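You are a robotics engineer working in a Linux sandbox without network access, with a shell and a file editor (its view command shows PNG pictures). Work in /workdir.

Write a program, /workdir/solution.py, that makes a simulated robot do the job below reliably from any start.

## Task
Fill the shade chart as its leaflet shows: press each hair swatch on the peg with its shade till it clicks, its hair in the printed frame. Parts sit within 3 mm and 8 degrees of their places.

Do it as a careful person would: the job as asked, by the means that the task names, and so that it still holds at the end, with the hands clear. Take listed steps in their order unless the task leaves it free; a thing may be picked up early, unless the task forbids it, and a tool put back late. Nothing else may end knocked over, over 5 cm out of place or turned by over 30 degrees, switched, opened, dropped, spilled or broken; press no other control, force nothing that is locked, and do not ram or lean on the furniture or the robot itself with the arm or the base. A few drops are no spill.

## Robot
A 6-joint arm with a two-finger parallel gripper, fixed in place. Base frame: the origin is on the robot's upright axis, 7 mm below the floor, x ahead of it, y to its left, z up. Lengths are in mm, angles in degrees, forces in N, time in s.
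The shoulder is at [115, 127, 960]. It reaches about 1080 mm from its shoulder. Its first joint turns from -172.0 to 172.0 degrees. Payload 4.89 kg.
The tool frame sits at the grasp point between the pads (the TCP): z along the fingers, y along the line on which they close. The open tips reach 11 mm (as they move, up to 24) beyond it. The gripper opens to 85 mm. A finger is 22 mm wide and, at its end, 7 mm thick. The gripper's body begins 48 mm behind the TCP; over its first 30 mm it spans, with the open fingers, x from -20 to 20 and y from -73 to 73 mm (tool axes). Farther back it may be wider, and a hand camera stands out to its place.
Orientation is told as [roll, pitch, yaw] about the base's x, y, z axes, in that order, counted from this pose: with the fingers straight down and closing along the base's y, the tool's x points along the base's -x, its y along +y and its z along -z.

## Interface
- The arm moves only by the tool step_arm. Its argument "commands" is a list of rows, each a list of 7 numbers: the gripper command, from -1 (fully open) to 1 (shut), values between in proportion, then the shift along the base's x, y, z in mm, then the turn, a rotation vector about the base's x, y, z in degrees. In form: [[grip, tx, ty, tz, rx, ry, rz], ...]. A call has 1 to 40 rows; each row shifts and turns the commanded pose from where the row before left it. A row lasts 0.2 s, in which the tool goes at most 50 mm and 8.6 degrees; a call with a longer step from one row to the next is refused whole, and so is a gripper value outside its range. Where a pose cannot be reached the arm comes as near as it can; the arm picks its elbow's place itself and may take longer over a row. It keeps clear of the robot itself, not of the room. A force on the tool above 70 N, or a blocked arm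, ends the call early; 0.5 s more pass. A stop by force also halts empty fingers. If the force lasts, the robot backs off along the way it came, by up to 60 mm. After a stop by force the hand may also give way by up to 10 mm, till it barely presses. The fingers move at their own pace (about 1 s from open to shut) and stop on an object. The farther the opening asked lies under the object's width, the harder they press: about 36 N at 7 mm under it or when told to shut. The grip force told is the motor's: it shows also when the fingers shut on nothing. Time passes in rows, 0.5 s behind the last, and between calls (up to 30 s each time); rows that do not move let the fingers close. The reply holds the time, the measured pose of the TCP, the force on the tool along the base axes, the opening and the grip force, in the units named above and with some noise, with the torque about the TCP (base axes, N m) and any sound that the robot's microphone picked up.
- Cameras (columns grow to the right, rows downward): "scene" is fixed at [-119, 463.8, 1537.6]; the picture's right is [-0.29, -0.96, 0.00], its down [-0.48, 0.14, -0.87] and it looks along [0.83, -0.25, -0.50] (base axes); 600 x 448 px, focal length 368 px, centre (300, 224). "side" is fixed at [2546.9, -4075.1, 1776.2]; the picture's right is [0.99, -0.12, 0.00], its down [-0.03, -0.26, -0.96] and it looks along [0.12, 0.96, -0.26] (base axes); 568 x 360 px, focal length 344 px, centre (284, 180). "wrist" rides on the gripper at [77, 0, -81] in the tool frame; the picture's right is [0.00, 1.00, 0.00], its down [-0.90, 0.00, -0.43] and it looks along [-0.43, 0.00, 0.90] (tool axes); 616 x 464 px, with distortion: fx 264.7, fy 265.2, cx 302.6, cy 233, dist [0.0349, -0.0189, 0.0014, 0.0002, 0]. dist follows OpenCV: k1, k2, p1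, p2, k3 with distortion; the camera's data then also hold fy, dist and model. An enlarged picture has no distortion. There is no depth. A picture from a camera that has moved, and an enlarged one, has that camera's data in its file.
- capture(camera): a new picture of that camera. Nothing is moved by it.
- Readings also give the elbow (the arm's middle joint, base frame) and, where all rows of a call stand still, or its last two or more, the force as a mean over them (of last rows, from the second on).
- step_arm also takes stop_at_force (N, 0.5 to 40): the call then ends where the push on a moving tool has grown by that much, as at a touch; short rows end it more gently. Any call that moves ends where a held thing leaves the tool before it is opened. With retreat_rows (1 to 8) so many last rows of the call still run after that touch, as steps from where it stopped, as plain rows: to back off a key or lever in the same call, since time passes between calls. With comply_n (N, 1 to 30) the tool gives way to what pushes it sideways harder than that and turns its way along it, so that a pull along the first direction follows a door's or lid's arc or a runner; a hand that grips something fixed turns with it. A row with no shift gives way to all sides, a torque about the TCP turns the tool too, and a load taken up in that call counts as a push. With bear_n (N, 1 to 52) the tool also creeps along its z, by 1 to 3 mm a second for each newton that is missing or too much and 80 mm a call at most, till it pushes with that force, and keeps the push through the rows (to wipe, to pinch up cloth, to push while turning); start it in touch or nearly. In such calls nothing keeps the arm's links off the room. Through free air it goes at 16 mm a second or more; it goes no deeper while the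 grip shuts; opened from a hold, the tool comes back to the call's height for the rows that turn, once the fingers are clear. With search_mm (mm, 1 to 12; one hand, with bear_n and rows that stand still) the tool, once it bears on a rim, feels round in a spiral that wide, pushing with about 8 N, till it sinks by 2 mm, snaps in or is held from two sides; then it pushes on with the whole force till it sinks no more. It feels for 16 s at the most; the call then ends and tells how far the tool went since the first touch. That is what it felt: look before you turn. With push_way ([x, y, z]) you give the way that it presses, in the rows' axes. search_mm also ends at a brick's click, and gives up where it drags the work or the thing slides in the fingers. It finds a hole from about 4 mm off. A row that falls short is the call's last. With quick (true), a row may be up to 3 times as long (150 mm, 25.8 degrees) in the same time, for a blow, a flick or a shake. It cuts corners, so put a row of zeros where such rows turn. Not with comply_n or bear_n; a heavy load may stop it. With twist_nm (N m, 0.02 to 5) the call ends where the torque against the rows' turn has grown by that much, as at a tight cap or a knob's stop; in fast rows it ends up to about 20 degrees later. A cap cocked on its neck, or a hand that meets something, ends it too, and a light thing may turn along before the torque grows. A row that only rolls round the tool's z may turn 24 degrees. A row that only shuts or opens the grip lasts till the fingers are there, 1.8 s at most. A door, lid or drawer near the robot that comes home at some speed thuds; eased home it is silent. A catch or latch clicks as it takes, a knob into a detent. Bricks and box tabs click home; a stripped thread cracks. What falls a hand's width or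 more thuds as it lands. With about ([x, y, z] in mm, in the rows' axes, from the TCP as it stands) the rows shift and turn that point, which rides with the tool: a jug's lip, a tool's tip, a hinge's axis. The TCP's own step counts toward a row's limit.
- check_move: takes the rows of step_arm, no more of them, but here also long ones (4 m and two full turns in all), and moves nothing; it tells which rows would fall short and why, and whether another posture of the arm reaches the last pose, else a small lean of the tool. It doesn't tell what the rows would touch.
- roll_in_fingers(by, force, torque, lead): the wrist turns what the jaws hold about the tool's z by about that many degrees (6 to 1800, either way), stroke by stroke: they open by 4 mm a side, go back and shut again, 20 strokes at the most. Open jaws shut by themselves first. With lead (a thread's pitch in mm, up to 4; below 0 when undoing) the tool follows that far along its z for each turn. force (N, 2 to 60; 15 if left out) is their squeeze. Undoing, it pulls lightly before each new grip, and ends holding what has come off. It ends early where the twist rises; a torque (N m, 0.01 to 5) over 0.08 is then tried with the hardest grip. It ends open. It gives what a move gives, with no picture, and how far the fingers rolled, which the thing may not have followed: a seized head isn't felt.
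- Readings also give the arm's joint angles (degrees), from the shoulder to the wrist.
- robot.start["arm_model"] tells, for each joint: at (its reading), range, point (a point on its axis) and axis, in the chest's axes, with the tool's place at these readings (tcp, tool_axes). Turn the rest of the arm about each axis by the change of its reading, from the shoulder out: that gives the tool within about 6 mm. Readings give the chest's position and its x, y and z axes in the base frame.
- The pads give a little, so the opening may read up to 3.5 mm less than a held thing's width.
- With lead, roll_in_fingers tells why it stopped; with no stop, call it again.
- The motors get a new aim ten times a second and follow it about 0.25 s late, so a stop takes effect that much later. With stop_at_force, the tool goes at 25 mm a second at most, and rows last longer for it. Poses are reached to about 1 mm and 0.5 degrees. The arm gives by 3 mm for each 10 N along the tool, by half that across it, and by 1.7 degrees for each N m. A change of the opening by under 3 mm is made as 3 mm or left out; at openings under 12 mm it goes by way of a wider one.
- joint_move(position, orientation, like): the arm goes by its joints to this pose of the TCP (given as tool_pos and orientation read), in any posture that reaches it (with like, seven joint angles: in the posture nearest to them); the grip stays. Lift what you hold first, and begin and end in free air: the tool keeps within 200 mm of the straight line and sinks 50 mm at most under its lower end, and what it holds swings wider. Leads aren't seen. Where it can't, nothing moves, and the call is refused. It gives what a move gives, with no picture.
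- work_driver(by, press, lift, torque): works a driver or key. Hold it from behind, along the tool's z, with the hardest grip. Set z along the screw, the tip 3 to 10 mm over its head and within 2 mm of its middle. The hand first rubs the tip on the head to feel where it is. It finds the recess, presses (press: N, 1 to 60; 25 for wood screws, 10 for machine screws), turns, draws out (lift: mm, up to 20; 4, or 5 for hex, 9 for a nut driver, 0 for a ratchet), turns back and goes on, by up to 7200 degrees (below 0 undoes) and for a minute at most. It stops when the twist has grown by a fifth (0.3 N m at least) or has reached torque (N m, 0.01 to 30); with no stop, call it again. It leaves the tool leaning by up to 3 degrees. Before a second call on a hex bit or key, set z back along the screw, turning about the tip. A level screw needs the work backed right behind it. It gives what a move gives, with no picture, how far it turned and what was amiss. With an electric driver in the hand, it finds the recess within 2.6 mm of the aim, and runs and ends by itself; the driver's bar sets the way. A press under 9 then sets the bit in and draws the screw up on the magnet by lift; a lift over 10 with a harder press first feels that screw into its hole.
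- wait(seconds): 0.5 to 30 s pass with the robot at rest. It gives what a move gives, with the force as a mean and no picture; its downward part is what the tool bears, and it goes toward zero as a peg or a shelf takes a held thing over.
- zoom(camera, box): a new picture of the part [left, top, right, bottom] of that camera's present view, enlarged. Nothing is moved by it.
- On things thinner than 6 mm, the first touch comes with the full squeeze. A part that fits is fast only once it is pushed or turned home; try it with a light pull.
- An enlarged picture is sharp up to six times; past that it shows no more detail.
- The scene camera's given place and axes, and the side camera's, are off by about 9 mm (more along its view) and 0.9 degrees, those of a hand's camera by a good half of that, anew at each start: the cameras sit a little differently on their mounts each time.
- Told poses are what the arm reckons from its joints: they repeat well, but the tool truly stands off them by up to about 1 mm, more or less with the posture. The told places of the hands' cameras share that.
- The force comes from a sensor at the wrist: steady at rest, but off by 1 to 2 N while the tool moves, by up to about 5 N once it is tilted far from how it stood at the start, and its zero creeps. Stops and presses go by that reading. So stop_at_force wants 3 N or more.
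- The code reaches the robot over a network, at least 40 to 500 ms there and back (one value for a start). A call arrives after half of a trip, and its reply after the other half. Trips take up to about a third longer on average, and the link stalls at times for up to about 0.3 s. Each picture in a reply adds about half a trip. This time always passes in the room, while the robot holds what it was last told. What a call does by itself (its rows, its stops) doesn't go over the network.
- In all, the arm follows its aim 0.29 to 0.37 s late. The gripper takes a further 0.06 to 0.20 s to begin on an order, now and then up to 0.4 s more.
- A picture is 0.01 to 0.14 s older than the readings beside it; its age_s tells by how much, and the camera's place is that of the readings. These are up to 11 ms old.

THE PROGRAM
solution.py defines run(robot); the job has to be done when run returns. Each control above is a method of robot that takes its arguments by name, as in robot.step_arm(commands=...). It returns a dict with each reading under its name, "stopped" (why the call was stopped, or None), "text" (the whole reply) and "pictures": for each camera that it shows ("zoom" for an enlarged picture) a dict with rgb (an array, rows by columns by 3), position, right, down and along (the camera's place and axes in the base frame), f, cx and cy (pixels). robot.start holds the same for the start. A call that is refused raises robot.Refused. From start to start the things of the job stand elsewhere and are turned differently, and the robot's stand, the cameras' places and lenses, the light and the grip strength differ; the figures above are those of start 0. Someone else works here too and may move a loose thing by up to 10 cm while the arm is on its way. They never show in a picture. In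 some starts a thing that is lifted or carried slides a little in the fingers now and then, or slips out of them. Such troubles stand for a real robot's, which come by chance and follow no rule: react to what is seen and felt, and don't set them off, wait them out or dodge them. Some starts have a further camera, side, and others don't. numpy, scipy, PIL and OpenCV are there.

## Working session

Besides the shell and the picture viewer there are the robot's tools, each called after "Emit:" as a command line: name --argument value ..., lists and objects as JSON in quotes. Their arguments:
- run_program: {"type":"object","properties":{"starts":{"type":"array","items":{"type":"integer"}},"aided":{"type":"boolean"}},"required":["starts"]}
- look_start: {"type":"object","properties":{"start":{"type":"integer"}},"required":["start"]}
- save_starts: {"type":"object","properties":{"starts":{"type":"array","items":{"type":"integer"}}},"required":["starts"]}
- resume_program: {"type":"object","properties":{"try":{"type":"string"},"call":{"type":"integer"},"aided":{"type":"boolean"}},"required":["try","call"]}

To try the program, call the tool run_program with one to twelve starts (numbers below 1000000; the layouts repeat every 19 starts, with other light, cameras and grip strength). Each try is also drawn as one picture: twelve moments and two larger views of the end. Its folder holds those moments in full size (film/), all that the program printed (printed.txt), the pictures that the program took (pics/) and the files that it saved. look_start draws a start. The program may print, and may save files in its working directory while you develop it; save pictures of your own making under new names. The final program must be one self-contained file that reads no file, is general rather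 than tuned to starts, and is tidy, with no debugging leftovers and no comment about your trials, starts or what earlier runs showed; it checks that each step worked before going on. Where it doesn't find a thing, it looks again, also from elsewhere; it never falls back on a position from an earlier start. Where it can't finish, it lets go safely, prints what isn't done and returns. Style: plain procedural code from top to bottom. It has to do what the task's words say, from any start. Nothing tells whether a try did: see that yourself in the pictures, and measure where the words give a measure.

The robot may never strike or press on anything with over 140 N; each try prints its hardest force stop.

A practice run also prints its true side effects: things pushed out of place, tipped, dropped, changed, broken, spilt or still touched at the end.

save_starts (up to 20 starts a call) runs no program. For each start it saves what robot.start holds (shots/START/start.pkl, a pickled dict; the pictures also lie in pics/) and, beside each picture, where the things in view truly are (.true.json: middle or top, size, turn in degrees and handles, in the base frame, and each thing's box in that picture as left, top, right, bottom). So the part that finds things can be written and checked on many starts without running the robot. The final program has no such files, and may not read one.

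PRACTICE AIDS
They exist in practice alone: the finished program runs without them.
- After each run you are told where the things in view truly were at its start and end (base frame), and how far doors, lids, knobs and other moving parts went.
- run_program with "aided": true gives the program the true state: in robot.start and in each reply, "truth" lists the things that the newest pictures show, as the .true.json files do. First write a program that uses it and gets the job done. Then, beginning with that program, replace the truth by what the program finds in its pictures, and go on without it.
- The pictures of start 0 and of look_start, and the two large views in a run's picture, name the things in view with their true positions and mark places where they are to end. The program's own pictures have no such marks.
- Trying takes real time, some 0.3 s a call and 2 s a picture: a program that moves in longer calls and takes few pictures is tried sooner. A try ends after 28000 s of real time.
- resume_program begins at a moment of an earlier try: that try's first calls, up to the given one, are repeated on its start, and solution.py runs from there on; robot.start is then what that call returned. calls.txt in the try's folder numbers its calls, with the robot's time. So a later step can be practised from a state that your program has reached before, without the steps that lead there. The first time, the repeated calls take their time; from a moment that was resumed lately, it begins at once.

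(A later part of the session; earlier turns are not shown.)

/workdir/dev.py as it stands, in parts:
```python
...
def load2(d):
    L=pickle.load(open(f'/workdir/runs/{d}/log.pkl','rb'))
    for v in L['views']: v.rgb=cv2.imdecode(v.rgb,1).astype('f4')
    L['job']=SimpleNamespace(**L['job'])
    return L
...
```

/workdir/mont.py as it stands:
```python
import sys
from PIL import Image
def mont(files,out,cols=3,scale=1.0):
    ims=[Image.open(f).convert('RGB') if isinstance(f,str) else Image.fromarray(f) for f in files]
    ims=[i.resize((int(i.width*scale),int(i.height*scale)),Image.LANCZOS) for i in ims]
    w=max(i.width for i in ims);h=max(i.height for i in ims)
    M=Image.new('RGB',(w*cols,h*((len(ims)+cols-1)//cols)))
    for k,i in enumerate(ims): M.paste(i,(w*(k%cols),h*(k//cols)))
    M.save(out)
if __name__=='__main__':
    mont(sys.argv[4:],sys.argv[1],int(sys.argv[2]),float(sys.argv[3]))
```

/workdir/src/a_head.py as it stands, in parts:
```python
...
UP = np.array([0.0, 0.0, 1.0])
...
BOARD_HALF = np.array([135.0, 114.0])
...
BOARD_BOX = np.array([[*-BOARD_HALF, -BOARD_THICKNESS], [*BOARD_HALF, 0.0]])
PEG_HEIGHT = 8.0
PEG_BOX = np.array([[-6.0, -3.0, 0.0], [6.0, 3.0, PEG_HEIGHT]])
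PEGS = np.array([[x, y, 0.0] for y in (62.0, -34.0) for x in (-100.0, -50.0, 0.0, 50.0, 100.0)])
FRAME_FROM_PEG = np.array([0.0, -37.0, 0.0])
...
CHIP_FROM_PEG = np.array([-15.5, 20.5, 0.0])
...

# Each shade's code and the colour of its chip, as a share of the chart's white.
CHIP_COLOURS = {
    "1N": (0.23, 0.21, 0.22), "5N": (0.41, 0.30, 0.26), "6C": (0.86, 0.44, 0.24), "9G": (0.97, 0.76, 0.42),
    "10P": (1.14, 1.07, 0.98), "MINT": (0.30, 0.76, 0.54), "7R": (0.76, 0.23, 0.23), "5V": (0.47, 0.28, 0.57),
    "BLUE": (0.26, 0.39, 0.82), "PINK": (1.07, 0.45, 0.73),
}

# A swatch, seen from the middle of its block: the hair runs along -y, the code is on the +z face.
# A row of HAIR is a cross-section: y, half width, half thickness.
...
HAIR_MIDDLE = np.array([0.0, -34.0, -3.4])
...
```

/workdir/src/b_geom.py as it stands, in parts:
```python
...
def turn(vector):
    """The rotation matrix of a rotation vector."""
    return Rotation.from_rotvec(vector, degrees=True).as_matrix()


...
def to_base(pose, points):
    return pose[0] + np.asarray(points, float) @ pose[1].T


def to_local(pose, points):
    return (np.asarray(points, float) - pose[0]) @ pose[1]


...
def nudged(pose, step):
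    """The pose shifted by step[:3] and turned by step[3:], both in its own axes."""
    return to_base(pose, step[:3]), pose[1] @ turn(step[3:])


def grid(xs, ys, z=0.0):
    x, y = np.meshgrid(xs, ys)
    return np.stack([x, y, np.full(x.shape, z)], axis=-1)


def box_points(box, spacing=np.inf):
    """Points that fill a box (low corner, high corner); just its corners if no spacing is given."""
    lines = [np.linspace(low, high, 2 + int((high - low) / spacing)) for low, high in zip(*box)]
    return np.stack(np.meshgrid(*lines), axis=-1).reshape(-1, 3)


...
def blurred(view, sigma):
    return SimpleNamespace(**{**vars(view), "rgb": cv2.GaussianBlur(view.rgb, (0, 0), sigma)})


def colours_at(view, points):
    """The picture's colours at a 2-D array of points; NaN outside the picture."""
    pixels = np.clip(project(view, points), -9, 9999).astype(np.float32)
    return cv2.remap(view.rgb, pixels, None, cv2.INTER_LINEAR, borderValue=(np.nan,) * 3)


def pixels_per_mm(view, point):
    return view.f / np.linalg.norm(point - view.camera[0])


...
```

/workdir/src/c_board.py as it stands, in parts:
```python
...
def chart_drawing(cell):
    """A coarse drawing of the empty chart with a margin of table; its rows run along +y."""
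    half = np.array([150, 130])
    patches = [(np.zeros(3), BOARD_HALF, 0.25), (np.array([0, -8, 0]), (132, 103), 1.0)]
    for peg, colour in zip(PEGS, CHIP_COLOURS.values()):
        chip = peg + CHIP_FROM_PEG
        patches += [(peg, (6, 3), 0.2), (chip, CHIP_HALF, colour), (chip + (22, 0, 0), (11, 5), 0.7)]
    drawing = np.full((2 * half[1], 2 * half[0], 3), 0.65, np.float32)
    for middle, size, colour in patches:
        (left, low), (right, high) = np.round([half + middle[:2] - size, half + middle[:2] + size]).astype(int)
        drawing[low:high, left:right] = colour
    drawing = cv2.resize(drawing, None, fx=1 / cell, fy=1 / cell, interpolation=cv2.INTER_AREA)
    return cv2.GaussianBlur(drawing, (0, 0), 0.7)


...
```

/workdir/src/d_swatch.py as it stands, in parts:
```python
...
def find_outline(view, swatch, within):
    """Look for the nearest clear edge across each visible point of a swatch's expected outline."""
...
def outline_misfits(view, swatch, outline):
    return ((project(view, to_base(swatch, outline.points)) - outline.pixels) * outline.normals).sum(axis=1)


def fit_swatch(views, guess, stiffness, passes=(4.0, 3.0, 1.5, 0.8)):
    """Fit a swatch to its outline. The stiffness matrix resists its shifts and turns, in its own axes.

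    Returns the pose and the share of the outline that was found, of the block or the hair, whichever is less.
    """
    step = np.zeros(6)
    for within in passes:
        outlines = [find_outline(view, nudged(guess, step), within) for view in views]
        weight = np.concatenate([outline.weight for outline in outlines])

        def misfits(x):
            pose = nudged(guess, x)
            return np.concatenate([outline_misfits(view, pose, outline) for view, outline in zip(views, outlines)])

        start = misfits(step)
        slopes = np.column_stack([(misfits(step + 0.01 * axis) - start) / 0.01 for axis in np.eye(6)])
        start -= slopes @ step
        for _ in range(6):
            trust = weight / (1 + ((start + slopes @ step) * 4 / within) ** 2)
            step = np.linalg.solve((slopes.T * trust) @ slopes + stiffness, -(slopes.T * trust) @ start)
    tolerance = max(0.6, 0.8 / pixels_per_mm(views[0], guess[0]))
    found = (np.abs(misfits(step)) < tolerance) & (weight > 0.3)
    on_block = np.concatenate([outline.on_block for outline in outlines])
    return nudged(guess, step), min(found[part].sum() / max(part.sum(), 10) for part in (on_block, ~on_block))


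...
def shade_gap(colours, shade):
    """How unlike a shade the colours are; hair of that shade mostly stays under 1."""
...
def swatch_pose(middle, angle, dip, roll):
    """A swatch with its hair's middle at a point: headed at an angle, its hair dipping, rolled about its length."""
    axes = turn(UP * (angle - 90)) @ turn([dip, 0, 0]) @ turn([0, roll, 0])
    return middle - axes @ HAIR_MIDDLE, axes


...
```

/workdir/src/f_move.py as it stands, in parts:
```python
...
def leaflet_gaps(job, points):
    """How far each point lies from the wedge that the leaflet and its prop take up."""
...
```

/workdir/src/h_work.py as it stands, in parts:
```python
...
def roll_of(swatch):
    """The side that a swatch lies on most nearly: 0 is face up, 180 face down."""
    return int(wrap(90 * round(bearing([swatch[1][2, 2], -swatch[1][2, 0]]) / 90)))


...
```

```bash
cd /workdir && cat src/g_find.py src/h_work.py
```

```text
def find_board(job):
    """Look round from high up until the chart shows. Returns whether it did."""
    tool = tool_pose(job)
    move(job, within_reach(shifted(tool, UP * max(job.table + 380 - tool[0][2], 0))))
    for radius, level in ((720, 0), (520, 0), (900, 0), (720, -70), (720, 70)):
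        for swing in (0, 40, -40, 80, -80):
            point = (ARM_ROOT + radius * heading(bearing(outward(tool[0])) + swing)) * (1, 1, 0) + UP * (job.table + level)
            move(job, vantage(point, 520))
            board, score = spot_board(look(job), point + UP * BOARD_THICKNESS, 450, range(0, 360, 5))
            if score > 0.55:
                move(job, vantage(board[0], 480))
                view = look(job, circle(board[0], 260))
                board, score = spot_board(view, board[0], 100, range(0, 360, 3))
                board, lines = fit_board(view, board)
                if score > 0.65 and len(lines[0]) > 60:
                    job.board, job.table = board, board[0][2] - BOARD_THICKNESS
                    return True
    return False


def calibrate(job):
    """View the chart from all sides, for the camera's true mount, the chart's pose and its shades."""
    sightings = []
    for distance, swing, tip in ((260, -80, -15), (240, -60, 20), (260, 0, 0), (240, 60, 20), (260, 80, -15)):
        move(job, vantage(job.board[0], distance, swing, tip))
        view = look(job, to_base(job.board, box_points(BOARD_BOX)))
        board, score = spot_board(view, job.board[0], 30, [bearing(job.board[1][:, 0])])
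        lines = fit_board(view, board)[1]
        if len(lines[0]) > 60:
            sightings.append((view, lines))
    if len(sightings) < 4:
        return False
    mount, board, misfit = solve_mount(sightings, job.board)
    if misfit > 0.4:
        return False
    job.mount, job.board, job.table = mount, board, board[0][2] - BOARD_THICKNESS
    job.shades = read_shades(sightings[2][0], board)
    return True


def find_leaflet(job):
    """Find the leaflet that stands behind the chart, so that the hand can keep clear of it."""
    for swing in (0, 25, -25, 60, -60):
        ahead = heading(bearing(outward(job.board[0])) + swing)
        middle = job.board[0] + 200 * ahead + 110 * UP
        views = []
        for side in (60, -60):
            move(job, within_reach(shifted(vantage(middle, 430, swing, 20), side * np.cross(UP, ahead))))
            views.append(look(job, [middle + 330 * np.cross(UP, ahead), middle - 330 * np.cross(UP, ahead)]))
        job.leaflet = fit_leaflet(stereo_points(views), job.table)
        if job.leaflet is not None:
            return


def level_under(job, point):
    on_board = (np.abs(to_local(job.board, point)[:2]) < BOARD_HALF).all()
    return job.table + BOARD_THICKNESS * on_board


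def table_parts(job):
    """The middles of the parts of the table that are searched, those round the chart first."""
    rings = [(260, angle) for angle in range(60, 301, 60)] + [(0, 0)] + [(480, angle) for angle in range(330, 0, -43)]
    points = [job.board[0] + radius * heading(bearing(outward(job.board[0])) + angle) for radius, angle in rings]
    return [point for point in points if 380 < np.hypot(*(point - ARM_ROOT)[:2]) < 1150]


def likely_hairs(job, shades, near, radius, rolls):
    """Look round a point. For each shade, up to two ((middle, bearing), merit) pairs, the likeliest first."""
    near = np.append(near[:2], job.table + 10.0)
    view = look(job, circle(near, radius + 20))
    found = {}
    for shade, spots in spot_hairs(view, near, radius, shades).items():
        merits = [likeness + fit_resting(view, middle, angle, level_under(job, middle), rolls)[1]
                  for likeness, middle, angle in spots]
        found[shade] = best_first((spot[1:], merit) for spot, merit in zip(spots, merits))[:2]
    return found


def note_swatches(job, shades, near, radius):
    """Note the swatches of these shades that lie face up on the table within a radius of a point."""
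    for shade, hairs in likely_hairs(job, shades, near, radius, (0,)).items():
        for middle, angle in [hair for hair, merit in hairs if merit > 1.1]:
            close = look(job, circle(middle, 55))
            swatch, score = fit_resting(close, middle, angle, job.table)
            if score > 0.7 and hair_shade(close, swatch) == shade and level_under(job, swatch[0]) == job.table:
                job.swatches[shade] = swatch
                break


def survey(job):
    """Look over the table part by part until all swatches are known."""
    for point in table_parts(job):
        missing = [shade for shade in job.shades if shade not in job.swatches]
        if missing:
            go_to_see(job, point, 480)
            note_swatches(job, missing, point, 220)


def inspect(job, shade, middle, swing):
    """The pose of the swatch whose hair seems to be at a point, from a close look from two sides; or None."""
    views, pixels, headings = [], [], []
    for side in (-50, 50):
        go_to_see(job, middle, 230, swing + side, 15)
        views.append(look(job, circle(middle, 65)))
        for _, spot, angle in spot_hairs(views[-1], middle, 24, [shade])[shade][:1]:
            pixels.append(project(views[-1], spot))
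            headings.append(heading(2 * angle))
        if len(pixels) < len(views):
            return None
    swatch, score = fit_any_pose(views, triangulate(views, pixels)[0], bearing(sum(headings)) / 2)
    plausible = score > 0.55 and 6 < swatch[0][2] - job.table < 60
    return swatch if plausible and shade in [hair_shade(view, swatch) for view in views] else None


def search_for(job, shade):
    """Find a swatch that may lie any way up: where it was last seen, then all over the table."""
    last = job.last_seen.get(shade)
    looks = [] if last is None else [(last, 330, 150, swing) for swing in (0, 40, -40)]
    for point, distance, radius, swing in looks + [(point, 480, 220, 20) for point in table_parts(job)]:
        go_to_see(job, np.append(point[:2], job.table), distance, swing)
        hairs = likely_hairs(job, [shade], point, radius, (0, 90, -90))[shade]
        for middle, _ in [hair for hair, merit in hairs if merit > 0.7]:
            swatch = inspect(job, shade, np.append(middle[:2], level_under(job, middle) + 10), swing)
            if swatch:
                job.swatches[shade] = swatch
                return True
    return False


# ---------------------------------------------------------------- planning

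def seat_pose(job, shade):
    return nudged(job.board, [*(PEGS[job.shades.index(shade)] + UP * BLOCK_HALF[2]), 0, 0, 0])


def roll_of(swatch):
    """The side that a swatch lies on most nearly: 0 is face up, 180 face down."""
    return int(wrap(90 * round(bearing([swatch[1][2, 2], -swatch[1][2, 0]]) / 90)))


def carried(job, tool, held):
    """The tool's pose, raised so that the swatch in it clears all that lies about."""
    return raised(tool, to_base(joined(tool, held), box_points(SWATCH_BOX)), job.table + CARRY_HEIGHT)


def can_work_at(job, tool, held):
    postures = map(arm_posture, (tool, carried(job, tool, held)))
    return all(stretch < MAX_STRETCH and abs(last) < MAX_ROLL for stretch, _, last in postures)


def room_at(job, tool, opening):
    """How much room the open hand has at a pose, as a share of what is ample."""
    fingers = to_base(tool, finger_points(opening))
    room = min(loose_gap(job, fingers) / 4, leaflet_gaps(job, fingers).min() / 10, 1.0)
    if room <= 0:
        return room
    hand = hand_points(tool)
    return min(room, (loose_gap(job, hand) - 3) / 10, (leaflet_gaps(job, hand).min() - 3) / 20,
               (hand[:, 2].min() - job.table - 3) / 15)


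def grasp_style(pitch=0, roll=0, spin=0, opening=WORK_OPENING, rise=0, along=0):
    """A way to take a block: the tool's angles, the opening, and how far above and beyond its middle."""
    cost = (abs(pitch) + 1.5 * abs(roll) + min(abs(spin), 9 + abs(wrap(spin - 180)))
            + WORK_OPENING - opening + rise + abs(along))
    return SimpleNamespace(pitch=pitch, roll=roll, spin=spin, opening=opening, rise=rise, along=along, cost=cost)


def grasp_pose(job, swatch, style):
    """The tool's pose for taking a swatch, the swatch's pose in the shut hand, and how far the shutting turns it."""
    across = swatch[1] @ turn([0, -roll_of(swatch), 0])[:, 0]
    lengthwise = turn(UP * (bearing(across) + 90))
    axes = lengthwise @ turn(UP * style.spin) @ turn([style.roll, 0, 0]) @ turn([0, -style.pitch, 0]) @ FINGERS_DOWN
    tool = to_base(swatch, [0, style.along, 0]) - (GRASP_DEPTH + style.rise) * axes[:, 2], axes
    tool = raised(tool, to_base(tool, finger_points(style.opening)), level_under(job, swatch[0]) + TIP_CLEARANCE)
    position, own = joined(inverse(tool), swatch)
    squaring = np.degrees(np.cross(across @ axes, [0, np.sign(across @ axes[:, 1]), 0]))
    return tool, (position * (1, 0, 1), turn(squaring) @ own), np.linalg.norm(squaring)


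def choose_grasp(job, shade):
    """The best way to take a swatch, or None. With a direct grasp it can also be pressed on its peg."""
    swatch = job.swatches[shade]
    on_side = abs(roll_of(swatch)) == 90
    openings, rises = ((30, 24), (10, 14)) if on_side else ((36, 30), (0, 8))
    styles = [grasp_style(pitch, roll, spin, opening, rise, along)
              for pitch in {*range(-18, 19, 3), *range(-48, 49, 6)} for roll in range(-30, 31, 5)
              for spin in (0, 8, -8, 180) for opening in openings for rise in rises for along in (0, 10, -10)]
    best = None
    for style in sorted(styles, key=lambda style: style.cost):
        if best and style.cost >= best.cost:
            break
        tool, held, skew = grasp_pose(job, swatch, style)
        if skew > 21 or not can_work_at(job, tool, held):
            continue
        pressing = joined(seat_pose(job, shade), inverse(held))
        style.direct = (not (style.roll or style.along or style.spin == 180) and abs(swatch[1][2, 0]) < 0.1
                        and pressing[1][2, 2] < -0.94 and can_work_at(job, pressing, held))
        style.cost += skew + 25 * (not style.direct)
        if best and style.cost >= best.cost:
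            continue
        room = room_at(job, tool, style.opening)
        style.cost += 50 * (1 - room)
        if room > 0.1 and (not best or style.cost < best.cost):
            best = style
    return best


def choose_rest(job, roll, opening):
    """The tool's pose for laying the held swatch, so rolled, on a free and handy spot of the table; or None."""
    spots = np.unique((job.homes[:, None] + job.homes).reshape(-1, 3) / 2, axis=0)
    body = box_points(SWATCH_BOX + [[-25, -5, 0], [25, 10, 0]], 15)
    best = np.inf, None
    for spot in spots:
        for angle in range(-140, 141, 20):
            swatch = resting_pose(spot, bearing(outward(spot)) + angle, roll, job.table + 0.5)
            flat = resting_pose(spot, bearing(outward(spot)) + angle, 0, job.table)
            tool = joined(swatch, inverse(job.held))
            tool = raised(tool, to_base(tool, finger_points(opening)), job.table + 1.5)
            again, held, _ = grasp_pose(job, flat, grasp_style())
            if not (can_work_at(job, tool, job.held) and can_work_at(job, shifted(again, 20 * outward(spot)), held)):
                continue
            room = min(loose_gap(job, to_base(flat, body)) / 15, 1.0)
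            if room > 0:
                room = min(room, room_at(job, tool, opening), room_at(job, again, WORK_OPENING))
            overhang = np.linalg.norm((hand_points(tool) - job.board[0])[:, :2], axis=1).max()
            cost = overhang + 0.5 * np.linalg.norm(spot - job.reading["tool_pos"]) + 400 * (1 - room)
            if room > 0 and cost < best[0]:
                best = cost, tool
    return best[1]


# ---------------------------------------------------------------- handling

def holds_block(job):
    return job.opening == 0 and 14.0 < job.reading["width"] < 30.0


def let_go(job, opening=WORK_OPENING):
    """Open the fingers and draw them away."""
    if holds_block(job):
        set_opening(job, opening)
    job.held = None
    move(job, within_reach(nudged(tool_pose(job), [0, 0, -30, 0, 0, 0])), 10)
    job.opening = WORK_OPENING
    move(job, within_reach(shifted(tool_pose(job), UP * 35)))


def lift(job):
    return move(job, carried(job, tool_pose(job), job.held), 15) and holds_block(job)


def pick_up(job, shade, style):
    """Take a swatch after a last look from close above it. Returns whether it is lifted."""
    swatch = job.swatches.pop(shade)
    job.last_seen[shade] = swatch[0]
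    job.opening = style.opening
    hover = nudged(grasp_pose(job, swatch, style)[0], [-45 * (style.spin == 180), 0, -65, 0, 0, 0])
    if not travel(job, within_reach(raised(hover, to_base(hover, finger_points(style.opening)), job.table + 60))):
        return False
    view = look_at(job, swatch)
    swatch, score = fit_level(view, swatch)
    if score < 0.45 or hair_shade(view, swatch) != shade:
        return False
    tool, held, _ = grasp_pose(job, swatch, style)
    if move(job, within_reach(nudged(tool, [0, 0, -32, 0, 0, 0])), 20) and move(job, tool, 4, stop_at_force=6):
        set_opening(job, 0)
    if not holds_block(job):
        return False
    job.held = shifted(held, to_local(tool_pose(job), tool[0]) * (1, 0, 1))
    return lift(job)


def put_down(job, roll):
    """Bring the held swatch down on a free spot. One that lay on its side is tilted so that it tips face up."""
    for lean, opening in ([(roll * 42 / 90, 26), (roll, 30)] if abs(roll) == 90 else [(roll, WORK_OPENING)]):
        tool = choose_rest(job, lean, opening)
        if tool:
            if travel(job, carried(job, tool, job.held)) and move(job, shifted(tool, 8 * UP), 5, stop_at_force=4):
                move(job, tool, 2, stop_at_force=4)
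            return opening
    move(job, shifted(tool_pose(job), -CARRY_HEIGHT * UP), 3, stop_at_force=4)
    return WORK_OPENING


def check_hold(job):
    """Measure how the swatch now sits in the fingers. Returns whether it is still square enough to press on."""
    tool = tool_pose(job)
    taken = joined(tool, job.held)
    view = look_at(job, taken)
    fits = [fit_swatch([view], nudged(taken, [0, 0, -slid, dip, 0, 0]), np.diag([1, 3, 0.3, 0.1, 30, 30]))
            for slid in (0, 4, 8) for dip in (0, -12, 12)]
    swatch, score = fits[0] if fits[0][1] > best_first(fits)[0][1] - 0.1 else best_first(fits)[0]
    if score < 0.4:
        return False
    job.held = joined(inverse(tool), swatch)
    return abs(offset_from(taken, swatch)[3]) < 8


def track_board(job, view):
    """Update the chart's pose from a view of a part of it. Returns whether it is still about where it was."""
    board, lines = fit_board(view, job.board)
    if len(lines[0]) < 12:
        return False
    job.board = np.append(board[0][:2], job.board[0][2]), turn(UP * bearing(board[1][:, 0]))
    return True


def press_on(job, shade):
    """Carry the held swatch to its peg and press it on. Returns whether it went home."""
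    seat = seat_pose(job, shade)
    if not (travel(job, carried(job, joined(seat, inverse(job.held)), job.held)) and check_hold(job)):
        return False
    if not track_board(job, look(job, to_base(seat, [[-120, -65, -9], [120, -65, -9], [0, -10, -9]]))):
        return False
    axes = tool_pose(job)[1]
    axes = turn(UP * wrap(bearing(job.board[1][:, 0]) - bearing(axes @ job.held[1][:, 0]))) @ axes
    tool = seat_pose(job, shade)[0] - axes @ job.held[0], axes
    if not move(job, shifted(tool, UP * (PEG_HEIGHT + 1.5)), 5, stop_at_force=5):
        return False
    send(job, np.zeros((10, 6)), bear_n=35, search_mm=3, push_way=[0, 0, -1])
    clicked = "heard" in job.reading["text"]
    if not clicked and holds_block(job) and job.reading["tool_pos"][2] < tool[0][2] + PEG_HEIGHT / 2:
        send(job, np.zeros((15, 6)), bear_n=50, push_way=[0, 0, -1])
        clicked = "heard" in job.reading["text"]
    return job.reading["tool_pos"][2] < tool[0][2] + (PEG_HEIGHT / 2 if clicked else 1.0) and holds_block(job)


def is_seated(job, shade):
    seat = seat_pose(job, shade)
    view = look_at(job, seat)
    swatch, score = fit_level(view, seat)
    return score > 0.4 and hair_shade(view, swatch) == shade


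def fill_place(job, shade):
    """Get one swatch onto its peg, by way of a free spot where it can't be taken there at once."""
    for _ in range(10):
        if shade not in job.swatches and not search_for(job, shade):
            return False
        roll = roll_of(job.swatches[shade])
        style = choose_grasp(job, shade)
        if not style:
            return False
        lifted = pick_up(job, shade, style)
        pressed = lifted and style.direct and press_on(job, shade)
        opening = put_down(job, roll) if not pressed and holds_block(job) and lift(job) else WORK_OPENING
        if job.held:
            job.last_seen[shade] = joined(tool_pose(job), job.held)[0]
        let_go(job, opening)
        if pressed and is_seated(job, shade):
            job.swatches[shade] = seat_pose(job, shade)
            return True
    return False


def run(robot):
    job = SimpleNamespace(robot=robot, reading=robot.start, mount=np.zeros(6), opening=WORK_OPENING, table=740.0,
                          leaflet=None, held=None, swatches={}, last_seen={})
    job.camera = joined(inverse(tool_pose(job)), make_view(robot.start["pictures"]["wrist"], job.mount).told)
    if not any(find_board(job) and calibrate(job) for _ in range(3)):
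        print("Not done: the chart was not found.")
        return
    find_leaflet(job)
    survey(job)
    job.homes = np.array([to_base(swatch, HAIR_MIDDLE) for swatch in job.swatches.values()])
    missing = [shade for shade in job.shades if not fill_place(job, shade)]
    travel(job, vantage(job.board[0], 300))
    look(job, to_base(job.board, box_points(BOARD_BOX)))
    print("Not done: " + ", ".join(missing) if missing else "The chart is filled.")
```

```bash
cd /workdir && cat src/z_debug.py src_drop.py dev.py story.py odd.sh
```

```text
# ---- development log
import pickle, time, sys, traceback
_log = {"views": [], "ev": []}
_out = None
_job = [None]
def _p(*a): print(*a, file=_out, flush=True)
def _tpose(s):
    R = turn(UP * s['yaw']) @ turn([s['tilt'], 0, 0]); return np.array(s['centre']) + R[:, 1] * 25.5, R
def _near(job, p):
    T = [t for t in job.reading.get('truth') or [] if t['name'] == 'hair swatch']
    return min(T, key=lambda t: np.linalg.norm(t['centre'] - p)) if T else None
def _fmt(x):
    if isinstance(x, tuple) and len(x) == 2 and isinstance(x[1], np.ndarray) and x[1].shape == (3, 3):
        return f"<{np.round(x[0],1)} y{bearing(x[1][:,1]):.1f} up{np.round(x[1][2],2)}>"
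    if isinstance(x, tuple): return '(' + ', '.join(_fmt(y) for y in x) + ')'
    if isinstance(x, SimpleNamespace): return 'view%d' % x.n if hasattr(x, 'rgb') else ('' if hasattr(x, 'robot') else str({k: (round(float(v), 1)) for k, v in vars(x).items() if np.isscalar(v)}))
    if isinstance(x, float): return f"{x:.2f}"
    if isinstance(x, list) and x and isinstance(x[0], SimpleNamespace): return str([_fmt(y) for y in x])
    return str(x)[:70].replace('\n', '')
_stack = []
def _wrap(name, quiet=()):
    f = globals()[name]
    def g(*a, **k):
        t = time.process_time(); _stack.append(name)
        try: r = f(*a, **k)
        finally: _stack.pop()
        if not (_stack and _stack[-1] in quiet):
            _p('  ' * len(_stack) + name, *[_fmt(x) for x in a], '->', _fmt(r), f"[{time.process_time()-t:.1f}s]")
            _log['ev'].append((name, tuple(_stack), len(_log['views']) - 1, [x for x in a if isinstance(x, (tuple, str, np.ndarray))], r))
        return r
    globals()[name] = g
for _n in "find_board calibrate solve_mount read_shades find_leaflet fit_leaflet find_swatches survey choose_grasp choose_rest pick_up put_down track_board press_on fill_place is_seated inspect check_hold refind_board note_swatches search_for fit_any_pose turn_over drag_free".split():
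    if _n in globals(): _wrap(_n, ('choose_rest',))
_wrap('fit_resting'); _wrap('fit_level', ('fit_resting',)); _wrap('hair_shade')
_look = look
def look(job, points=None):
    v = _look(job, points); v.n = len(_log['views']); _job[0] = job
    _log['views'].append(SimpleNamespace(**{**vars(v), 'rgb': v.rgb.astype('u1'), 'tool': tool_pose(job), 'held': job.held, 'board': getattr(job, 'board', None), 'where': tuple(_stack), 'truth': _truth[0]}))
    return v
_send = send
def send(job, steps, **o):
    r = _send(job, steps, **o); st = job.reading
    ex = [l for l in st['text'].split('\n') if l.split(':')[0] not in ('time_s','tool_pos','orientation','contact_force','wrist_torque','width','gripper_force','joint angles','elbow','chest position','chest axes',"joints allow a turn about the tool's z of",'mean force')]
    if ex or not r: _p('  ' * len(_stack) + '* call', _calls[0], st['time_s'], st['tool_pos'], st['orientation'], st['contact_force'], st['width'], st['gripper_force'], ex)
    return r
_truth = [None]; _calls = [0]
class _Proxy:
    def __init__(s, r): s.r = r; s.start = r.start; s.Refused = r.Refused
    def __getattr__(s, n):
        def f(**k):
            _calls[0] += 1; r = getattr(s.r, n)(**k); _truth[0] = r.pop('truth', None); return r
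        return f
_run = run
def run(robot):
    global _out
    _out = open('out.txt', 'w'); np.set_printoptions(precision=2, suppress=True, linewidth=170)
    try: _run(_Proxy(robot))
    except Exception: print(traceback.format_exc()[-700:])
    if _job[0]: _log['job'] = {k: v for k, v in vars(_job[0]).items() if k not in ('robot', 'reading')}
    for v in _log['views']: v.rgb = cv2.imencode('.png', v.rgb)[1]
    pickle.dump(_log, open('log.pkl', 'wb'))


# ---- development only: open the fingers on the way, to practise recovery
_rng = np.random.default_rng(int(time.time()))
_dropped = set()
_press = press_on
def press_on(job, shade):
    if shade not in _dropped and _rng.random() < DROP_P:
        _dropped.add(shade)
        goal = carried(job, joined(seat_pose(job, shade), inverse(job.held)), job.held)
        path = path_between(tool_pose(job), goal, 10.0)
        k = min(len(path) - 1, int(len(path) * _rng.uniform(0.4, 1.2)))
        if travel(job, within_reach(shifted(path[k], _rng.normal(0, 3, 3) * (1, 1, 0)))):
            set_opening(job, 50); set_opening(job, 0)
            _p('    * DROPPED', shade, to_local(job.board, job.reading['tool_pos']), 'call', _calls[0])
        return False
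    return _press(job, shade)
import pickle,time,glob
from mont import mont
exec(''.join(open(f).read() for f in sorted(glob.glob('/workdir/src/[a-y]_*.py'))))
np.set_printoptions(precision=2,suppress=True,linewidth=170)
def load(f):
    L=pickle.load(open(f,'rb'))
    for v in L.values():
        if hasattr(v,'rgb'): v.rgb=v.rgb.astype('f4'); v.camera=nudged(v.told,L['mount'])
    return L
def tpose(s):
    R=turn(UP*s['yaw'])@turn([s['tilt'],0,0]); return np.array(s['centre'])+R[:,1]*25.5,R
def draw(v,P,gain=1.3,half=None):
    im=np.clip(v.rgb*gain,0,255).astype('u1').copy()
    o=find_outline(v,P,.8)
    for p,q,w in zip(project(v,to_base(P,o.points)),o.pixels,o.weight):
        cv2.circle(im,tuple(np.round(p*16).astype(int)),24,(0,255,0) if w>.3 else (255,0,0),-1,cv2.LINE_AA,4)
    return im
def load2(d):
    L=pickle.load(open(f'/workdir/runs/{d}/log.pkl','rb'))
    for v in L['views']: v.rgb=cv2.imdecode(v.rgb,1).astype('f4')
    L['job']=SimpleNamespace(**L['job'])
    return L
def u8(v,g=1.3): return np.clip(v.rgb*g,0,255).astype('u1')
from dev import *
import os,sys
def story(d,only=None):
    L=load2(os.path.basename(d)); V=L['views']; J=L['job']; line=[]; print('==',d)
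    for name,st,n,a,r in L['ev']:
        if name=='fit_any_pose':
            P,sc=r; c=to_base(P,[0,-25.5,0]); T=[t for t in V[n].truth or [] if t['name']=='hair swatch']
            s=f"I{n}({sc:.2f} r{bearing([P[1][2,2],-P[1][2,0]]):.0f} d{np.degrees(np.arcsin(P[1][2,1])):.0f} h{P[0][2]-J.table:.0f}"
            if T:
                t=min(T,key=lambda t:np.linalg.norm(t['centre']-c)); e=np.linalg.norm(t['centre']-c); et=np.degrees(np.arccos(P[1][2,2]))-t['tilt']
                if e>2 or abs(et)>5: s+=f" !!e{e:.0f} t{t['tilt']}"
            line.append(s+')')
        elif name=='inspect' and r is None: line.append('x')
        elif name=='choose_grasp': line.append('G-none' if r is None else 'G('+' '.join(k[:2]+str(getattr(r,k)) for k in ('pitch','roll','spin','rise','along') if getattr(r,k))+(' D' if r.direct else '')+f' c{r.cost:.0f})')
        elif name=='pick_up' and not r: line.append(f'PICKFAIL{n}')
        elif name=='check_hold' and not r: line.append(f'HOLDFAIL{n}')
        elif name=='track_board' and not r: line.append(f'TRACKFAIL{n}')
        elif name=='is_seated' and not r: line.append(f'SEATFAIL{n}')
        elif name=='press_on': line.append('ok' if r else 'drop/fail')
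        elif name=='choose_rest': line.append('rest' if r else 'NOREST')
        elif name in('turn_over','drag_free'): line.append(name)
        elif name=='fill_place':
            if not(r and len(line)<=(only or 0) and '!!' not in ' '.join(line)): print(a[0],'OK' if r else 'FAILED',' '.join(line)[:700])
            line=[]
if __name__=='__main__':
    for d in sorted(glob.glob(f'runs/{sys.argv[1]}*')): story(d,int(sys.argv[2]) if len(sys.argv)>2 else 0)
#!/bin/bash
# anomalies of runs
for d in /workdir/runs/$1_start${2:-*}; do echo "== $(basename $d)"; grep -E "^ *\* |-> (None|False)|'direct': 0.0" $d/out.txt | grep -vE "find_swatches|survey|hair_shade|find_leaflet|choose_grasp.*direct|put_down.*None|heard: snap', 'stopped in row 10: it sank" | sed -E 's/^ +//; s/; the commanded pose is now the measured one//; s/out of reach, approached as far as the arm can: row [0-9]+/OOR/; s/ \[[0-9.]+s\]//' | tr -d "'," | cut -c1-${3:-230}; done
```

View /workdir/start0/pics/000_scene.png

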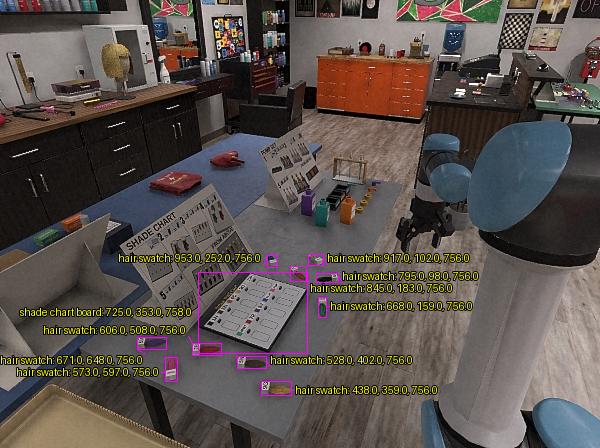

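```bash
cd /workdir && ls runs | tail -30 && ls runs/014_start2 && nproc && cat t9.py && cat mont.py
```

```text
007_start0
008_start14
009_start0
010_start0
010_start12
010_start17
010_start6
010_start9
011_start0
011_start2
011_start5
011_start7
012_start0
012_start9
013_start1
013_start10
013_start11
013_start12
013_start13
013_start17
013_start18
013_start3
013_start4
013_start6
013_start8
013_start9
014_start2
014_start5
014_start7
014_start8
calls.txt
film
film.png
log.pkl
out.txt
pics
printed.txt
solution.py
2
from dev import *
import dev,os
src=open('src/d_swatch.py').read().replace("min(found[part].sum() / max(part.sum(), 10) for part in (on_block, ~on_block))","np.array([found[part].sum() / max(part.sum(), 10) for part in (on_block, ~on_block)])")
g=dict(vars(dev)); exec(src,g); fit2=g['fit_swatch']
T=[];F=[];H=[];S=[];HV=[];W=[]
for d in sorted(glob.glob('runs/014_*'))+sorted(glob.glob('runs/013_*')):
    L=load2(os.path.basename(d)); V=L['views']; J=L['job']
    v=[v for v in V if v.where==('find_board',)][-1]; b=[e for e in L['ev'] if e[0]=='solve_mount'][0][4][1]
    wb=background_colour(colours_at(v,to_base(b,grid(np.arange(-125,125,5.),np.arange(-105,90,5.)))))
    wt=background_colour(colours_at(v,to_base(b,grid([-190,-180,-170,170,180,190],np.arange(-105,90,5.))))); W.append(wb/wt)
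    for name,st,n,a,r in L['ev']:
        if name=='fit_any_pose':
            P,sc=r; c=to_base(P,[0,-25.5,0]); t=min([np.linalg.norm(t['centre']-c) for t in V[n].truth if t['name']=='hair swatch'],default=99)
            (T if t<4 else F).append(fit2(V[n-1:n+1],P,np.eye(6)*.01,(.8,))[1])
        if name=='fit_level' and st[-1] in('is_seated','pick_up'): (S if st[-1]=='is_seated' else HV).append(fit2([V[n]],r[0],np.eye(6)*10,(.8,))[1])
    for v in V:
        if v.held and (v.where[-1]=='check_hold' or (v.where[-1]=='press_on' and V[v.n+1].where[-1]=='press_on')):
            P=joined(v.tool,v.held); t=min([t for t in v.truth if t['name']=='hair swatch'],key=lambda t:np.linalg.norm(t['centre']-P[0]))
            e=to_local(P,t['centre'])+[0,25.5,0]
            fits=[fit2([v],nudged(P,[0,0,-s,dip,0,0]),np.diag([1,3,.3,.1,30,30])) for s in (0,4,8) for dip in (0,-12,12)]
            b=max(fits,key=lambda f:f[1].mean())
            H.append([*e,*offset_from(P,fits[0][0])[:4],*fits[0][1],*offset_from(P,b[0])[:4],*b[1]])
print('white',np.percentile(W,[0,50,100],axis=0))
for n,A in (('true',T),('false',F),('seat',S),('hover',HV)):
    A=np.array(A); print(n,len(A),'block',np.percentile(A[:,0],[0,5,50,95,100]),'hair',np.percentile(A[:,1],[0,5,50,95,100]),'mean',np.percentile(A.mean(1),[0,5,50,95,100]))
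H=np.array(H); k=np.abs(H[:,2])<2; print(np.percentile(H[k],[0,5,50,95,100],axis=0)); print(H[~k])
import sys
from PIL import Image
def mont(files,out,cols=3,scale=1.0):
    ims=[Image.open(f).convert('RGB') if isinstance(f,str) else Image.fromarray(f) for f in files]
    ims=[i.resize((int(i.width*scale),int(i.height*scale)),Image.LANCZOS) for i in ims]
    w=max(i.width for i in ims);h=max(i.height for i in ims)
    M=Image.new('RGB',(w*cols,h*((len(ims)+cols-1)//cols)))
    for k,i in enumerate(ims): M.paste(i,(w*(k%cols),h*(k//cols)))
    M.save(out)
if __name__=='__main__':
    mont(sys.argv[4:],sys.argv[1],int(sys.argv[2]),float(sys.argv[3]))
```

```bash
cd /workdir && rm -rf src_old2 && cp -r src src_old2 && python3 - <<'EOF'
import re
def sub(f,a,b):
    s=open(f).read(); assert s.count(a)==1,(f,a,s.count(a)); open(f,'w').write(s.replace(a,b))
def repl(f,name,new):
    s=open(f).read(); m=re.search(r'^def '+name+r'\(.*?(?=^\S|\Z)',s,re.S|re.M) 
    m=re.search(r'^def '+name+r'\(.*?(?=\n\n\n|\n?\Z)',s,re.S|re.M); open(f,'w').write(s[:m.start()]+new.strip('\n')+s[m.end():])
open('ed.py','w').write('''import re
def sub(f,a,b):
    f='/workdir/src/'+f+'.py'; s=open(f).read(); assert s.count(a)==1,(f,a,s.count(a)); open(f,'w').write(s.replace(a,b))
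def repl(f,name,new):
    f='/workdir/src/'+f+'.py'; s=open(f).read()
    m=re.search(r'^def '+name+r'\\(.*?(?=\\n\\n\\n|\\n?\\Z)',s,re.S|re.M); open(f,'w').write(s[:m.start()]+new.strip('\\n')+s[m.end():])
''')
EOF
python3 - <<'EOF'
from ed import *
sub('a_head','PEG_HEIGHT = 8.0\n','PEG_HEIGHT = 8.0\n')
sub('a_head','''    "BLUE": (0.26, 0.39, 0.82), "PINK": (1.07, 0.45, 0.73),
}
''','''    "BLUE": (0.26, 0.39, 0.82), "PINK": (1.07, 0.45, 0.73),
}
TABLE_GREY = 0.65
''')
sub('a_head',"# Each shade's code and the colour of its chip, as a share of the chart's white.","# Each shade's code and the colour of its chip. Colours are shares of the chart's white.")
sub('c_board','3), 0.65, np.float32)','3), TABLE_GREY, np.float32)')
repl('c_board','read_shades','''
def read_shades(views, board):
    """The shade of each place on the chart, from its chip, and how far off the worst chip's colour is."""
    def colours(view, offset):
        patches = PEGS[:, None] + offset + box_points([(-3, -3, 0), (3, 3, 0)], 1)
        return np.median(np.nan_to_num(colours_at(view, to_base(board, patches))), axis=1)

    chips = np.median([colours(view, CHIP_FROM_PEG) / (colours(view, FRAME_FROM_PEG) + 1.0) for view in views], axis=0)
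    gaps = np.linalg.norm(chips[:, None] - np.array(list(CHIP_COLOURS.values())), axis=2)
    places, columns = linear_sum_assignment(gaps ** 2)
    return [list(CHIP_COLOURS)[column] for column in columns], gaps[places, columns].max()
''')
sub('d_swatch','''def fit_swatch(views''','''def outline_shares(views, swatch):
    """The shares of the block's and of the hair's outline that show just where a pose has them."""
    found, on_block = [], []
    for view in views:
        outline = find_outline(view, swatch, 0.8)
        tolerance = max(0.6, 0.8 / pixels_per_mm(view, swatch[0]))
        found.append((np.abs(outline_misfits(view, swatch, outline)) < tolerance) & (outline.weight > 0.3))
        on_block.append(outline.on_block)
    found, on_block = np.concatenate(found), np.concatenate(on_block)
    return [found[part].sum() / max(part.sum(), 10) for part in (on_block, ~on_block)]


def fit_swatch(views''')
sub('d_swatch','''    tolerance = max(0.6, 0.8 / pixels_per_mm(views[0], guess[0]))
    found = (np.abs(misfits(step)) < tolerance) & (weight > 0.3)
    on_block = np.concatenate([outline.on_block for outline in outlines])
    return nudged(guess, step), min(found[part].sum() / max(part.sum(), 10) for part in (on_block, ~on_block))
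''','''    return nudged(guess, step), np.mean(outline_shares(views, nudged(guess, step)))
''')
sub('d_swatch','the share of the outline that was found, of the block or the hair, whichever is less.','the share of the outline that was found.')
repl('d_swatch','hair_shade','''
def plain_colour(colours):
    """The colour of the plain grey or white surface among the given colours."""
    colours = colours.reshape(-1, 3) + 1.0
    colours = colours[colours.sum(axis=1) >= np.percentile(colours.sum(axis=1), 30)]
    return np.median(colours[np.argsort(np.ptp(np.log(colours), axis=1))[:1 + 2 * len(colours) // 3]], axis=0)


def table_colours(view, board, points):
    """The picture's colours at a 2-D array of points, with the chart painted over in the table's grey."""
    colours = colours_at(view, points)
    outside = (np.abs(to_local(board, points)[..., :2]) - BOARD_HALF).max(axis=-1)
    seen = ~np.isnan(colours[..., 0])
    white, table = seen & (outside < -22), seen & (outside > 5)
    if white.sum() > 100:
        colours[~table] = TABLE_GREY * plain_colour(colours[white])
    else:
        colours[~table] = plain_colour(colours[table] if table.any() else view.rgb)
    return colours
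''')
repl('d_swatch','background_colour','''
def hair_shade(view, board, swatch):
    """The shade of the hair at a swatch's pose, or None."""
    hair = colours_at(view, to_base(swatch, HAIR_MIDDLE + grid(np.arange(-3.0, 4.0), np.arange(-14.0, 8.0))))
    if np.isnan(hair).mean() > 0.5:
        return None
    around = to_base(swatch, HAIR_MIDDLE) + grid(*[np.arange(-45.0, 46.0, 3.0)] * 2)
    colour = np.nanmedian(hair, axis=(0, 1)) / plain_colour(table_colours(view, board, around))
    shade = min(CHIP_COLOURS, key=lambda name: shade_gap(colour, name))
    return shade if shade_gap(colour, shade) < 2.2 else None


def hair_stencil(angle, width):
    """A filter, in cells of 2 mm, that answers to a hair of this half width."""
    local = grid(*[np.arange(-34.0, 35.0, 2.0)] * 2) @ turn(UP * angle)
    core = np.maximum(1 - (local[..., 0] / 27) ** 4 - (local[..., 1] / (0.8 * width)) ** 2, 0)
    margin = np.hypot(local[..., 0] / 29, local[..., 1] / (width + 1)) < 1
    ring = (np.hypot(local[..., 0] / 34, local[..., 1] / (width + 8.5)) < 1) & ~margin
    return (core / core.sum() - ring / ring.sum()).astype(np.float32)
''')
repl('d_swatch','spot_hairs','''
def spot_hairs(view, board, near, radius, shade):
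    """The places within a radius of a point that look like hair of a shade, as (score, middle, bearing)."""
    points = near + grid(*[np.arange(-radius - 40.0, radius + 41.0, 2.0)] * 2)
    soft = blurred(view, 0.7 * pixels_per_mm(view, near))
    grey = cv2.medianBlur(table_colours(soft, board, points).astype(np.uint8), 41) + 0.5
    likeness = np.nan_to_num(np.clip(2.0 - 1.2 * shade_gap(colours_at(soft, points) / grey, shade), 0, 1))
    kinds = [(angle, width) for angle in range(0, 180, 6) for width in (11.5, 7.0)]
    scores = np.array([cv2.filter2D(likeness.astype(np.float32), -1, hair_stencil(*kind)) for kind in kinds])
    best = scores.max(axis=0) * (np.abs(points - near).max(axis=2) <= radius)
    spots = []
    while best.max() > 0.25 and len(spots) < 10:
        row, column = np.unravel_index(best.argmax(), best.shape)
        spots.append((best[row, column], points[row, column], kinds[scores[:, row, column].argmax()][0]))
        best[np.linalg.norm(points - points[row, column], axis=2) < 30] = 0
    return spots
''')
EOF
cat > t10.py <<'EOF'
from dev import *
import os,collections
names=list(CHIP_COLOURS); R=collections.defaultdict(list); bad=[]
for d in sorted(glob.glob('runs/014_*'))+sorted(glob.glob('runs/013_*')):
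    L=load2(os.path.basename(d)); V=L['views']; J=L['job']
    b=[e for e in L['ev'] if e[0]=='solve_mount'][0][4][1]
    cv=[v for v in V if v.where==('calibrate',)]
    for v in cv: v.camera=nudged(v.told,J.mount)
    sh,g=read_shades(cv,b); print(d,sh==names,round(g,2),end='; ')
    for v in V:
        if not v.truth or v.board is None or not v.where or v.where[0] in('find_board','calibrate','find_leaflet'): continue
    for name,st,n,a,r in L['ev']:
        if name=='hair_shade':
            v=V[n]; P=a[0]; c=to_base(P,[0,-25.5,0]); e=min([np.linalg.norm(t['centre']-c) for t in v.truth if t['name']=='hair swatch'],default=99)
            if e>4: continue
            s=hair_shade(v,v.board,P)
            R[st[-1]].append((s is not None, r is not None, s==r))
            if s!=r: bad.append((d[5:],n,st[-1],r,s))
print()
for k,x in R.items(): print(k,len(x),np.sum(x,0))
print(bad)
EOF
time python3 t10.py
```

```text
runs/014_start2 True 0.06; runs/014_start5 True 0.05; runs/014_start7 True 0.05; runs/014_start8 True 0.06; runs/013_start1 True 0.06; runs/013_start10 True 0.06; runs/013_start11 True 0.07; runs/013_start12 True 0.05; runs/013_start13 True 0.07; runs/013_start17 True 0.06; runs/013_start18 True 0.06; runs/013_start3 True 0.07; runs/013_start4 True 0.05; runs/013_start6 True 0.05; runs/013_start8 True 0.07; runs/013_start9 True 0.06; 
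note_swatches 40 [40 40 40]
pick_up 266 [264 260 262]
inspect 194 [194 194 194]
is_seated 35 [35 35 35]
find_swatches 129 [129 129 129]
[('014_start2', 115, 'pick_up', None, '6C'), ('014_start2', 137, 'pick_up', None, '6C'), ('014_start2', 186, 'pick_up', None, '6C'), ('014_start2', 209, 'pick_up', None, '6C')]
real	0m12.491s
user	0m10.752s
sys	0m1.816s
```

```bash
cd /workdir && python3 - <<'EOF'
from ed import *
repl('g_find','likely_hairs','''
def likely_hairs(job, view, shade, near, radius):
    """The (middle, bearing) pairs within a radius of a point where a view seems to show hair of a shade."""
    hairs = []
    for _, middle, angle in spot_hairs(view, job.board, near, radius, shade):
        in_leaflet = leaflet_gaps(job, np.linspace(middle, view.camera[0], 80)).min() < 0
        if not in_leaflet and hair_shade(view, job.board, swatch_pose(middle, angle, 0, 0)) == shade:
            hairs.append((middle, angle))
    return hairs
''')
EOF
cat > t11.py <<'EOF'
from dev import *
import os,collections,sys
for d in sorted(glob.glob(f'runs/{sys.argv[1]}*')):
    L=load2(os.path.basename(d)); V=L['views']; J=L['job']; E=L['ev']; out=[]
    for i,(name,st,n,a,r) in enumerate(E):
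        if name=='search_for' and r:
            P=[e for e in E[:i] if e[0]=='inspect'][-1][4]; c=to_base(P,[0,-25.5,0])
            if min([np.linalg.norm(t['centre']-c) for t in V[n].truth if t['name']=='hair swatch'],default=99)>4: continue
            k=n
            while V[k].where[-1]!='search_for': k-=1
            v=V[k]; m=to_base(P,HAIR_MIDDLE); near=np.append(m[:2],J.table+10)
            ray=v.camera[0]+(m-v.camera[0])*(near[2]-v.camera[0][2])/(m[2]-v.camera[0][2])
            J.board=v.board
            sp=spot_hairs(v,v.board,near,150,a[0]); h=likely_hairs(J,v,a[0],near,150)
            r0=[(j,round(float(s[0]),2)) for j,s in enumerate(sp) if np.linalg.norm(s[1]-ray)<15]; r1=[j for j,s in enumerate(h) if np.linalg.norm(s[0]-ray)<15]
            if r1!=[0] or len(h)>1 or r0[0][1]<.6: out.append(f"{a[0]}@{k} r{roll_of(P)} {r0}/{len(sp)} {r1}/{len(h)}")
            else: out.append('.')
    print(d,' '.join(out))
EOF
time python3 t11.py 014
```

```text
runs/014_start2 1N@28 r0 [(0, 0.98)]/10 [0]/9 7R@36 r0 [(0, 0.79)]/2 [0]/2 7R@40 r0 [(0, 0.98)]/2 [0]/2 7R@45 r0 [(0, 0.88)]/2 [0]/2 7R@50 r0 [(0, 0.88)]/2 [0]/2 7R@54 r0 [(0, 0.88)]/2 [0]/2 7R@59 r0 [(0, 0.86)]/2 [0]/2 7R@64 r0 [(0, 0.85)]/2 [0]/2 7R@69 r0 [(0, 0.89)]/2 [0]/2 9G@101 r90 [(0, 0.98)]/5 [0]/4 9G@110 r90 [(0, 0.79)]/5 [0]/4 9G@121 r90 [(0, 0.8)]/6 [0]/4 9G@132 r90 [(0, 0.81)]/5 [0]/4 9G@183 r90 [(0, 0.97)]/6 [0]/5 9G@206 r90 [(0, 0.92)]/7 [0]/3 10P@230 r-180 [(0, 0.89)]/10 [0]/10 10P@234 r-180 [(0, 0.88)]/6 [0]/6 10P@238 r-180 [(0, 0.87)]/5 [0]/5 10P@242 r-180 [(0, 0.88)]/5 [0]/5 10P@246 r-180 [(0, 0.87)]/6 [0]/6 10P@250 r-180 [(0, 0.88)]/6 [0]/6 10P@254 r-180 [(0, 0.87)]/5 [0]/5 10P@258 r-180 [(0, 0.87)]/5 [0]/5 10P@262 r-180 [(0, 0.88)]/6 [0]/6 . . MINT@279 r0 [(0, 0.99)]/2 [0]/2 . . 5V@299 r0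 [(0, 0.98)]/2 [0]/2 5V@303 r0 [(0, 0.98)]/2 [0]/2 . BLUE@315 r0 [(0, 0.99)]/2 [0]/2 PINK@323 r-180 [(0, 0.99)]/2 [0]/2 . . . . . . . .
runs/014_start5 1N@26 r0 [(0, 0.98)]/10 [0]/9 5N@34 r0 [(0, 0.98)]/2 [0]/2 . . . 6C@57 r0 [(0, 0.98)]/2 [0]/2 . 10P@102 r0 [(0, 0.87)]/10 [0]/10 10P@111 r0 [(0, 0.76)]/10 [0]/9 10P@115 r0 [(0, 0.88)]/10 [0]/8 MINT@123 r-90 [(0, 0.91)]/3 [0]/2 . 7R@135 r-90 [(0, 0.91)]/2 [0]/2 7R@139 r0 [(0, 0.98)]/2 [0]/2 7R@144 r0 [(0, 0.98)]/2 [0]/2 7R@149 r0 [(0, 0.98)]/2 [0]/2 5V@157 r90 [(0, 0.72)]/2 [0]/2 . . BLUE@174 r0 [(0, 0.99)]/2 [0]/2 . . PINK@190 r-90 [(0, 0.94)]/3 [0]/2 .
runs/014_start7 1N@25 r-90 [(0, 0.9)]/10 [0]/8 1N@29 r0 [(0, 0.96)]/10 [0]/10 5N@37 r0 [(0, 0.98)]/2 [0]/2 6C@45 r0 [(0, 0.98)]/2 [0]/2 9G@53 r0 [(0, 0.99)]/5 [0]/4 9G@57 r0 [(0, 0.99)]/2 [0]/2 10P@65 r0 [(0, 0.83)]/10 [0]/10 10P@69 r0 [(0, 0.86)]/10 [0]/7 MINT@77 r-90 [(0, 0.91)]/4 [0]/2 . MINT@85 r0 [(0, 0.99)]/2 [0]/2 7R@93 r0 [(0, 0.97)]/2 [0]/2 . 5V@105 r0 [(0, 0.99)]/2 [0]/2 5V@109 r0 [(0, 0.97)]/2 [0]/2 . BLUE@121 r90 [(0, 0.93)]/2 [0]/2 . PINK@133 r-90 [(0, 0.93)]/3 [0]/2 PINK@137 r0 [(0, 0.96)]/3 [0]/2 PINK@142 r0 [(0, 0.99)]/2 [0]/2
runs/014_start8 1N@30 r0 [(0, 0.96)]/10 [0]/7 5N@38 r0 [(0, 0.98)]/2 [0]/2 6C@46 r0 [(0, 0.97)]/2 [0]/2 10P@127 r0 [(0, 0.87)]/10 [0]/7 MINT@200 r0 [(0, 0.99)]/2 [0]/2 7R@208 r0 [(0, 0.98)]/2 [0]/2 . . BLUE@228 r0 [(0, 0.99)]/2 [0]/2 PINK@236 r0 [(0, 0.99)]/2 [0]/2
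real	0m27.585s
user	0m25.799s
sys	0m1.948s
```

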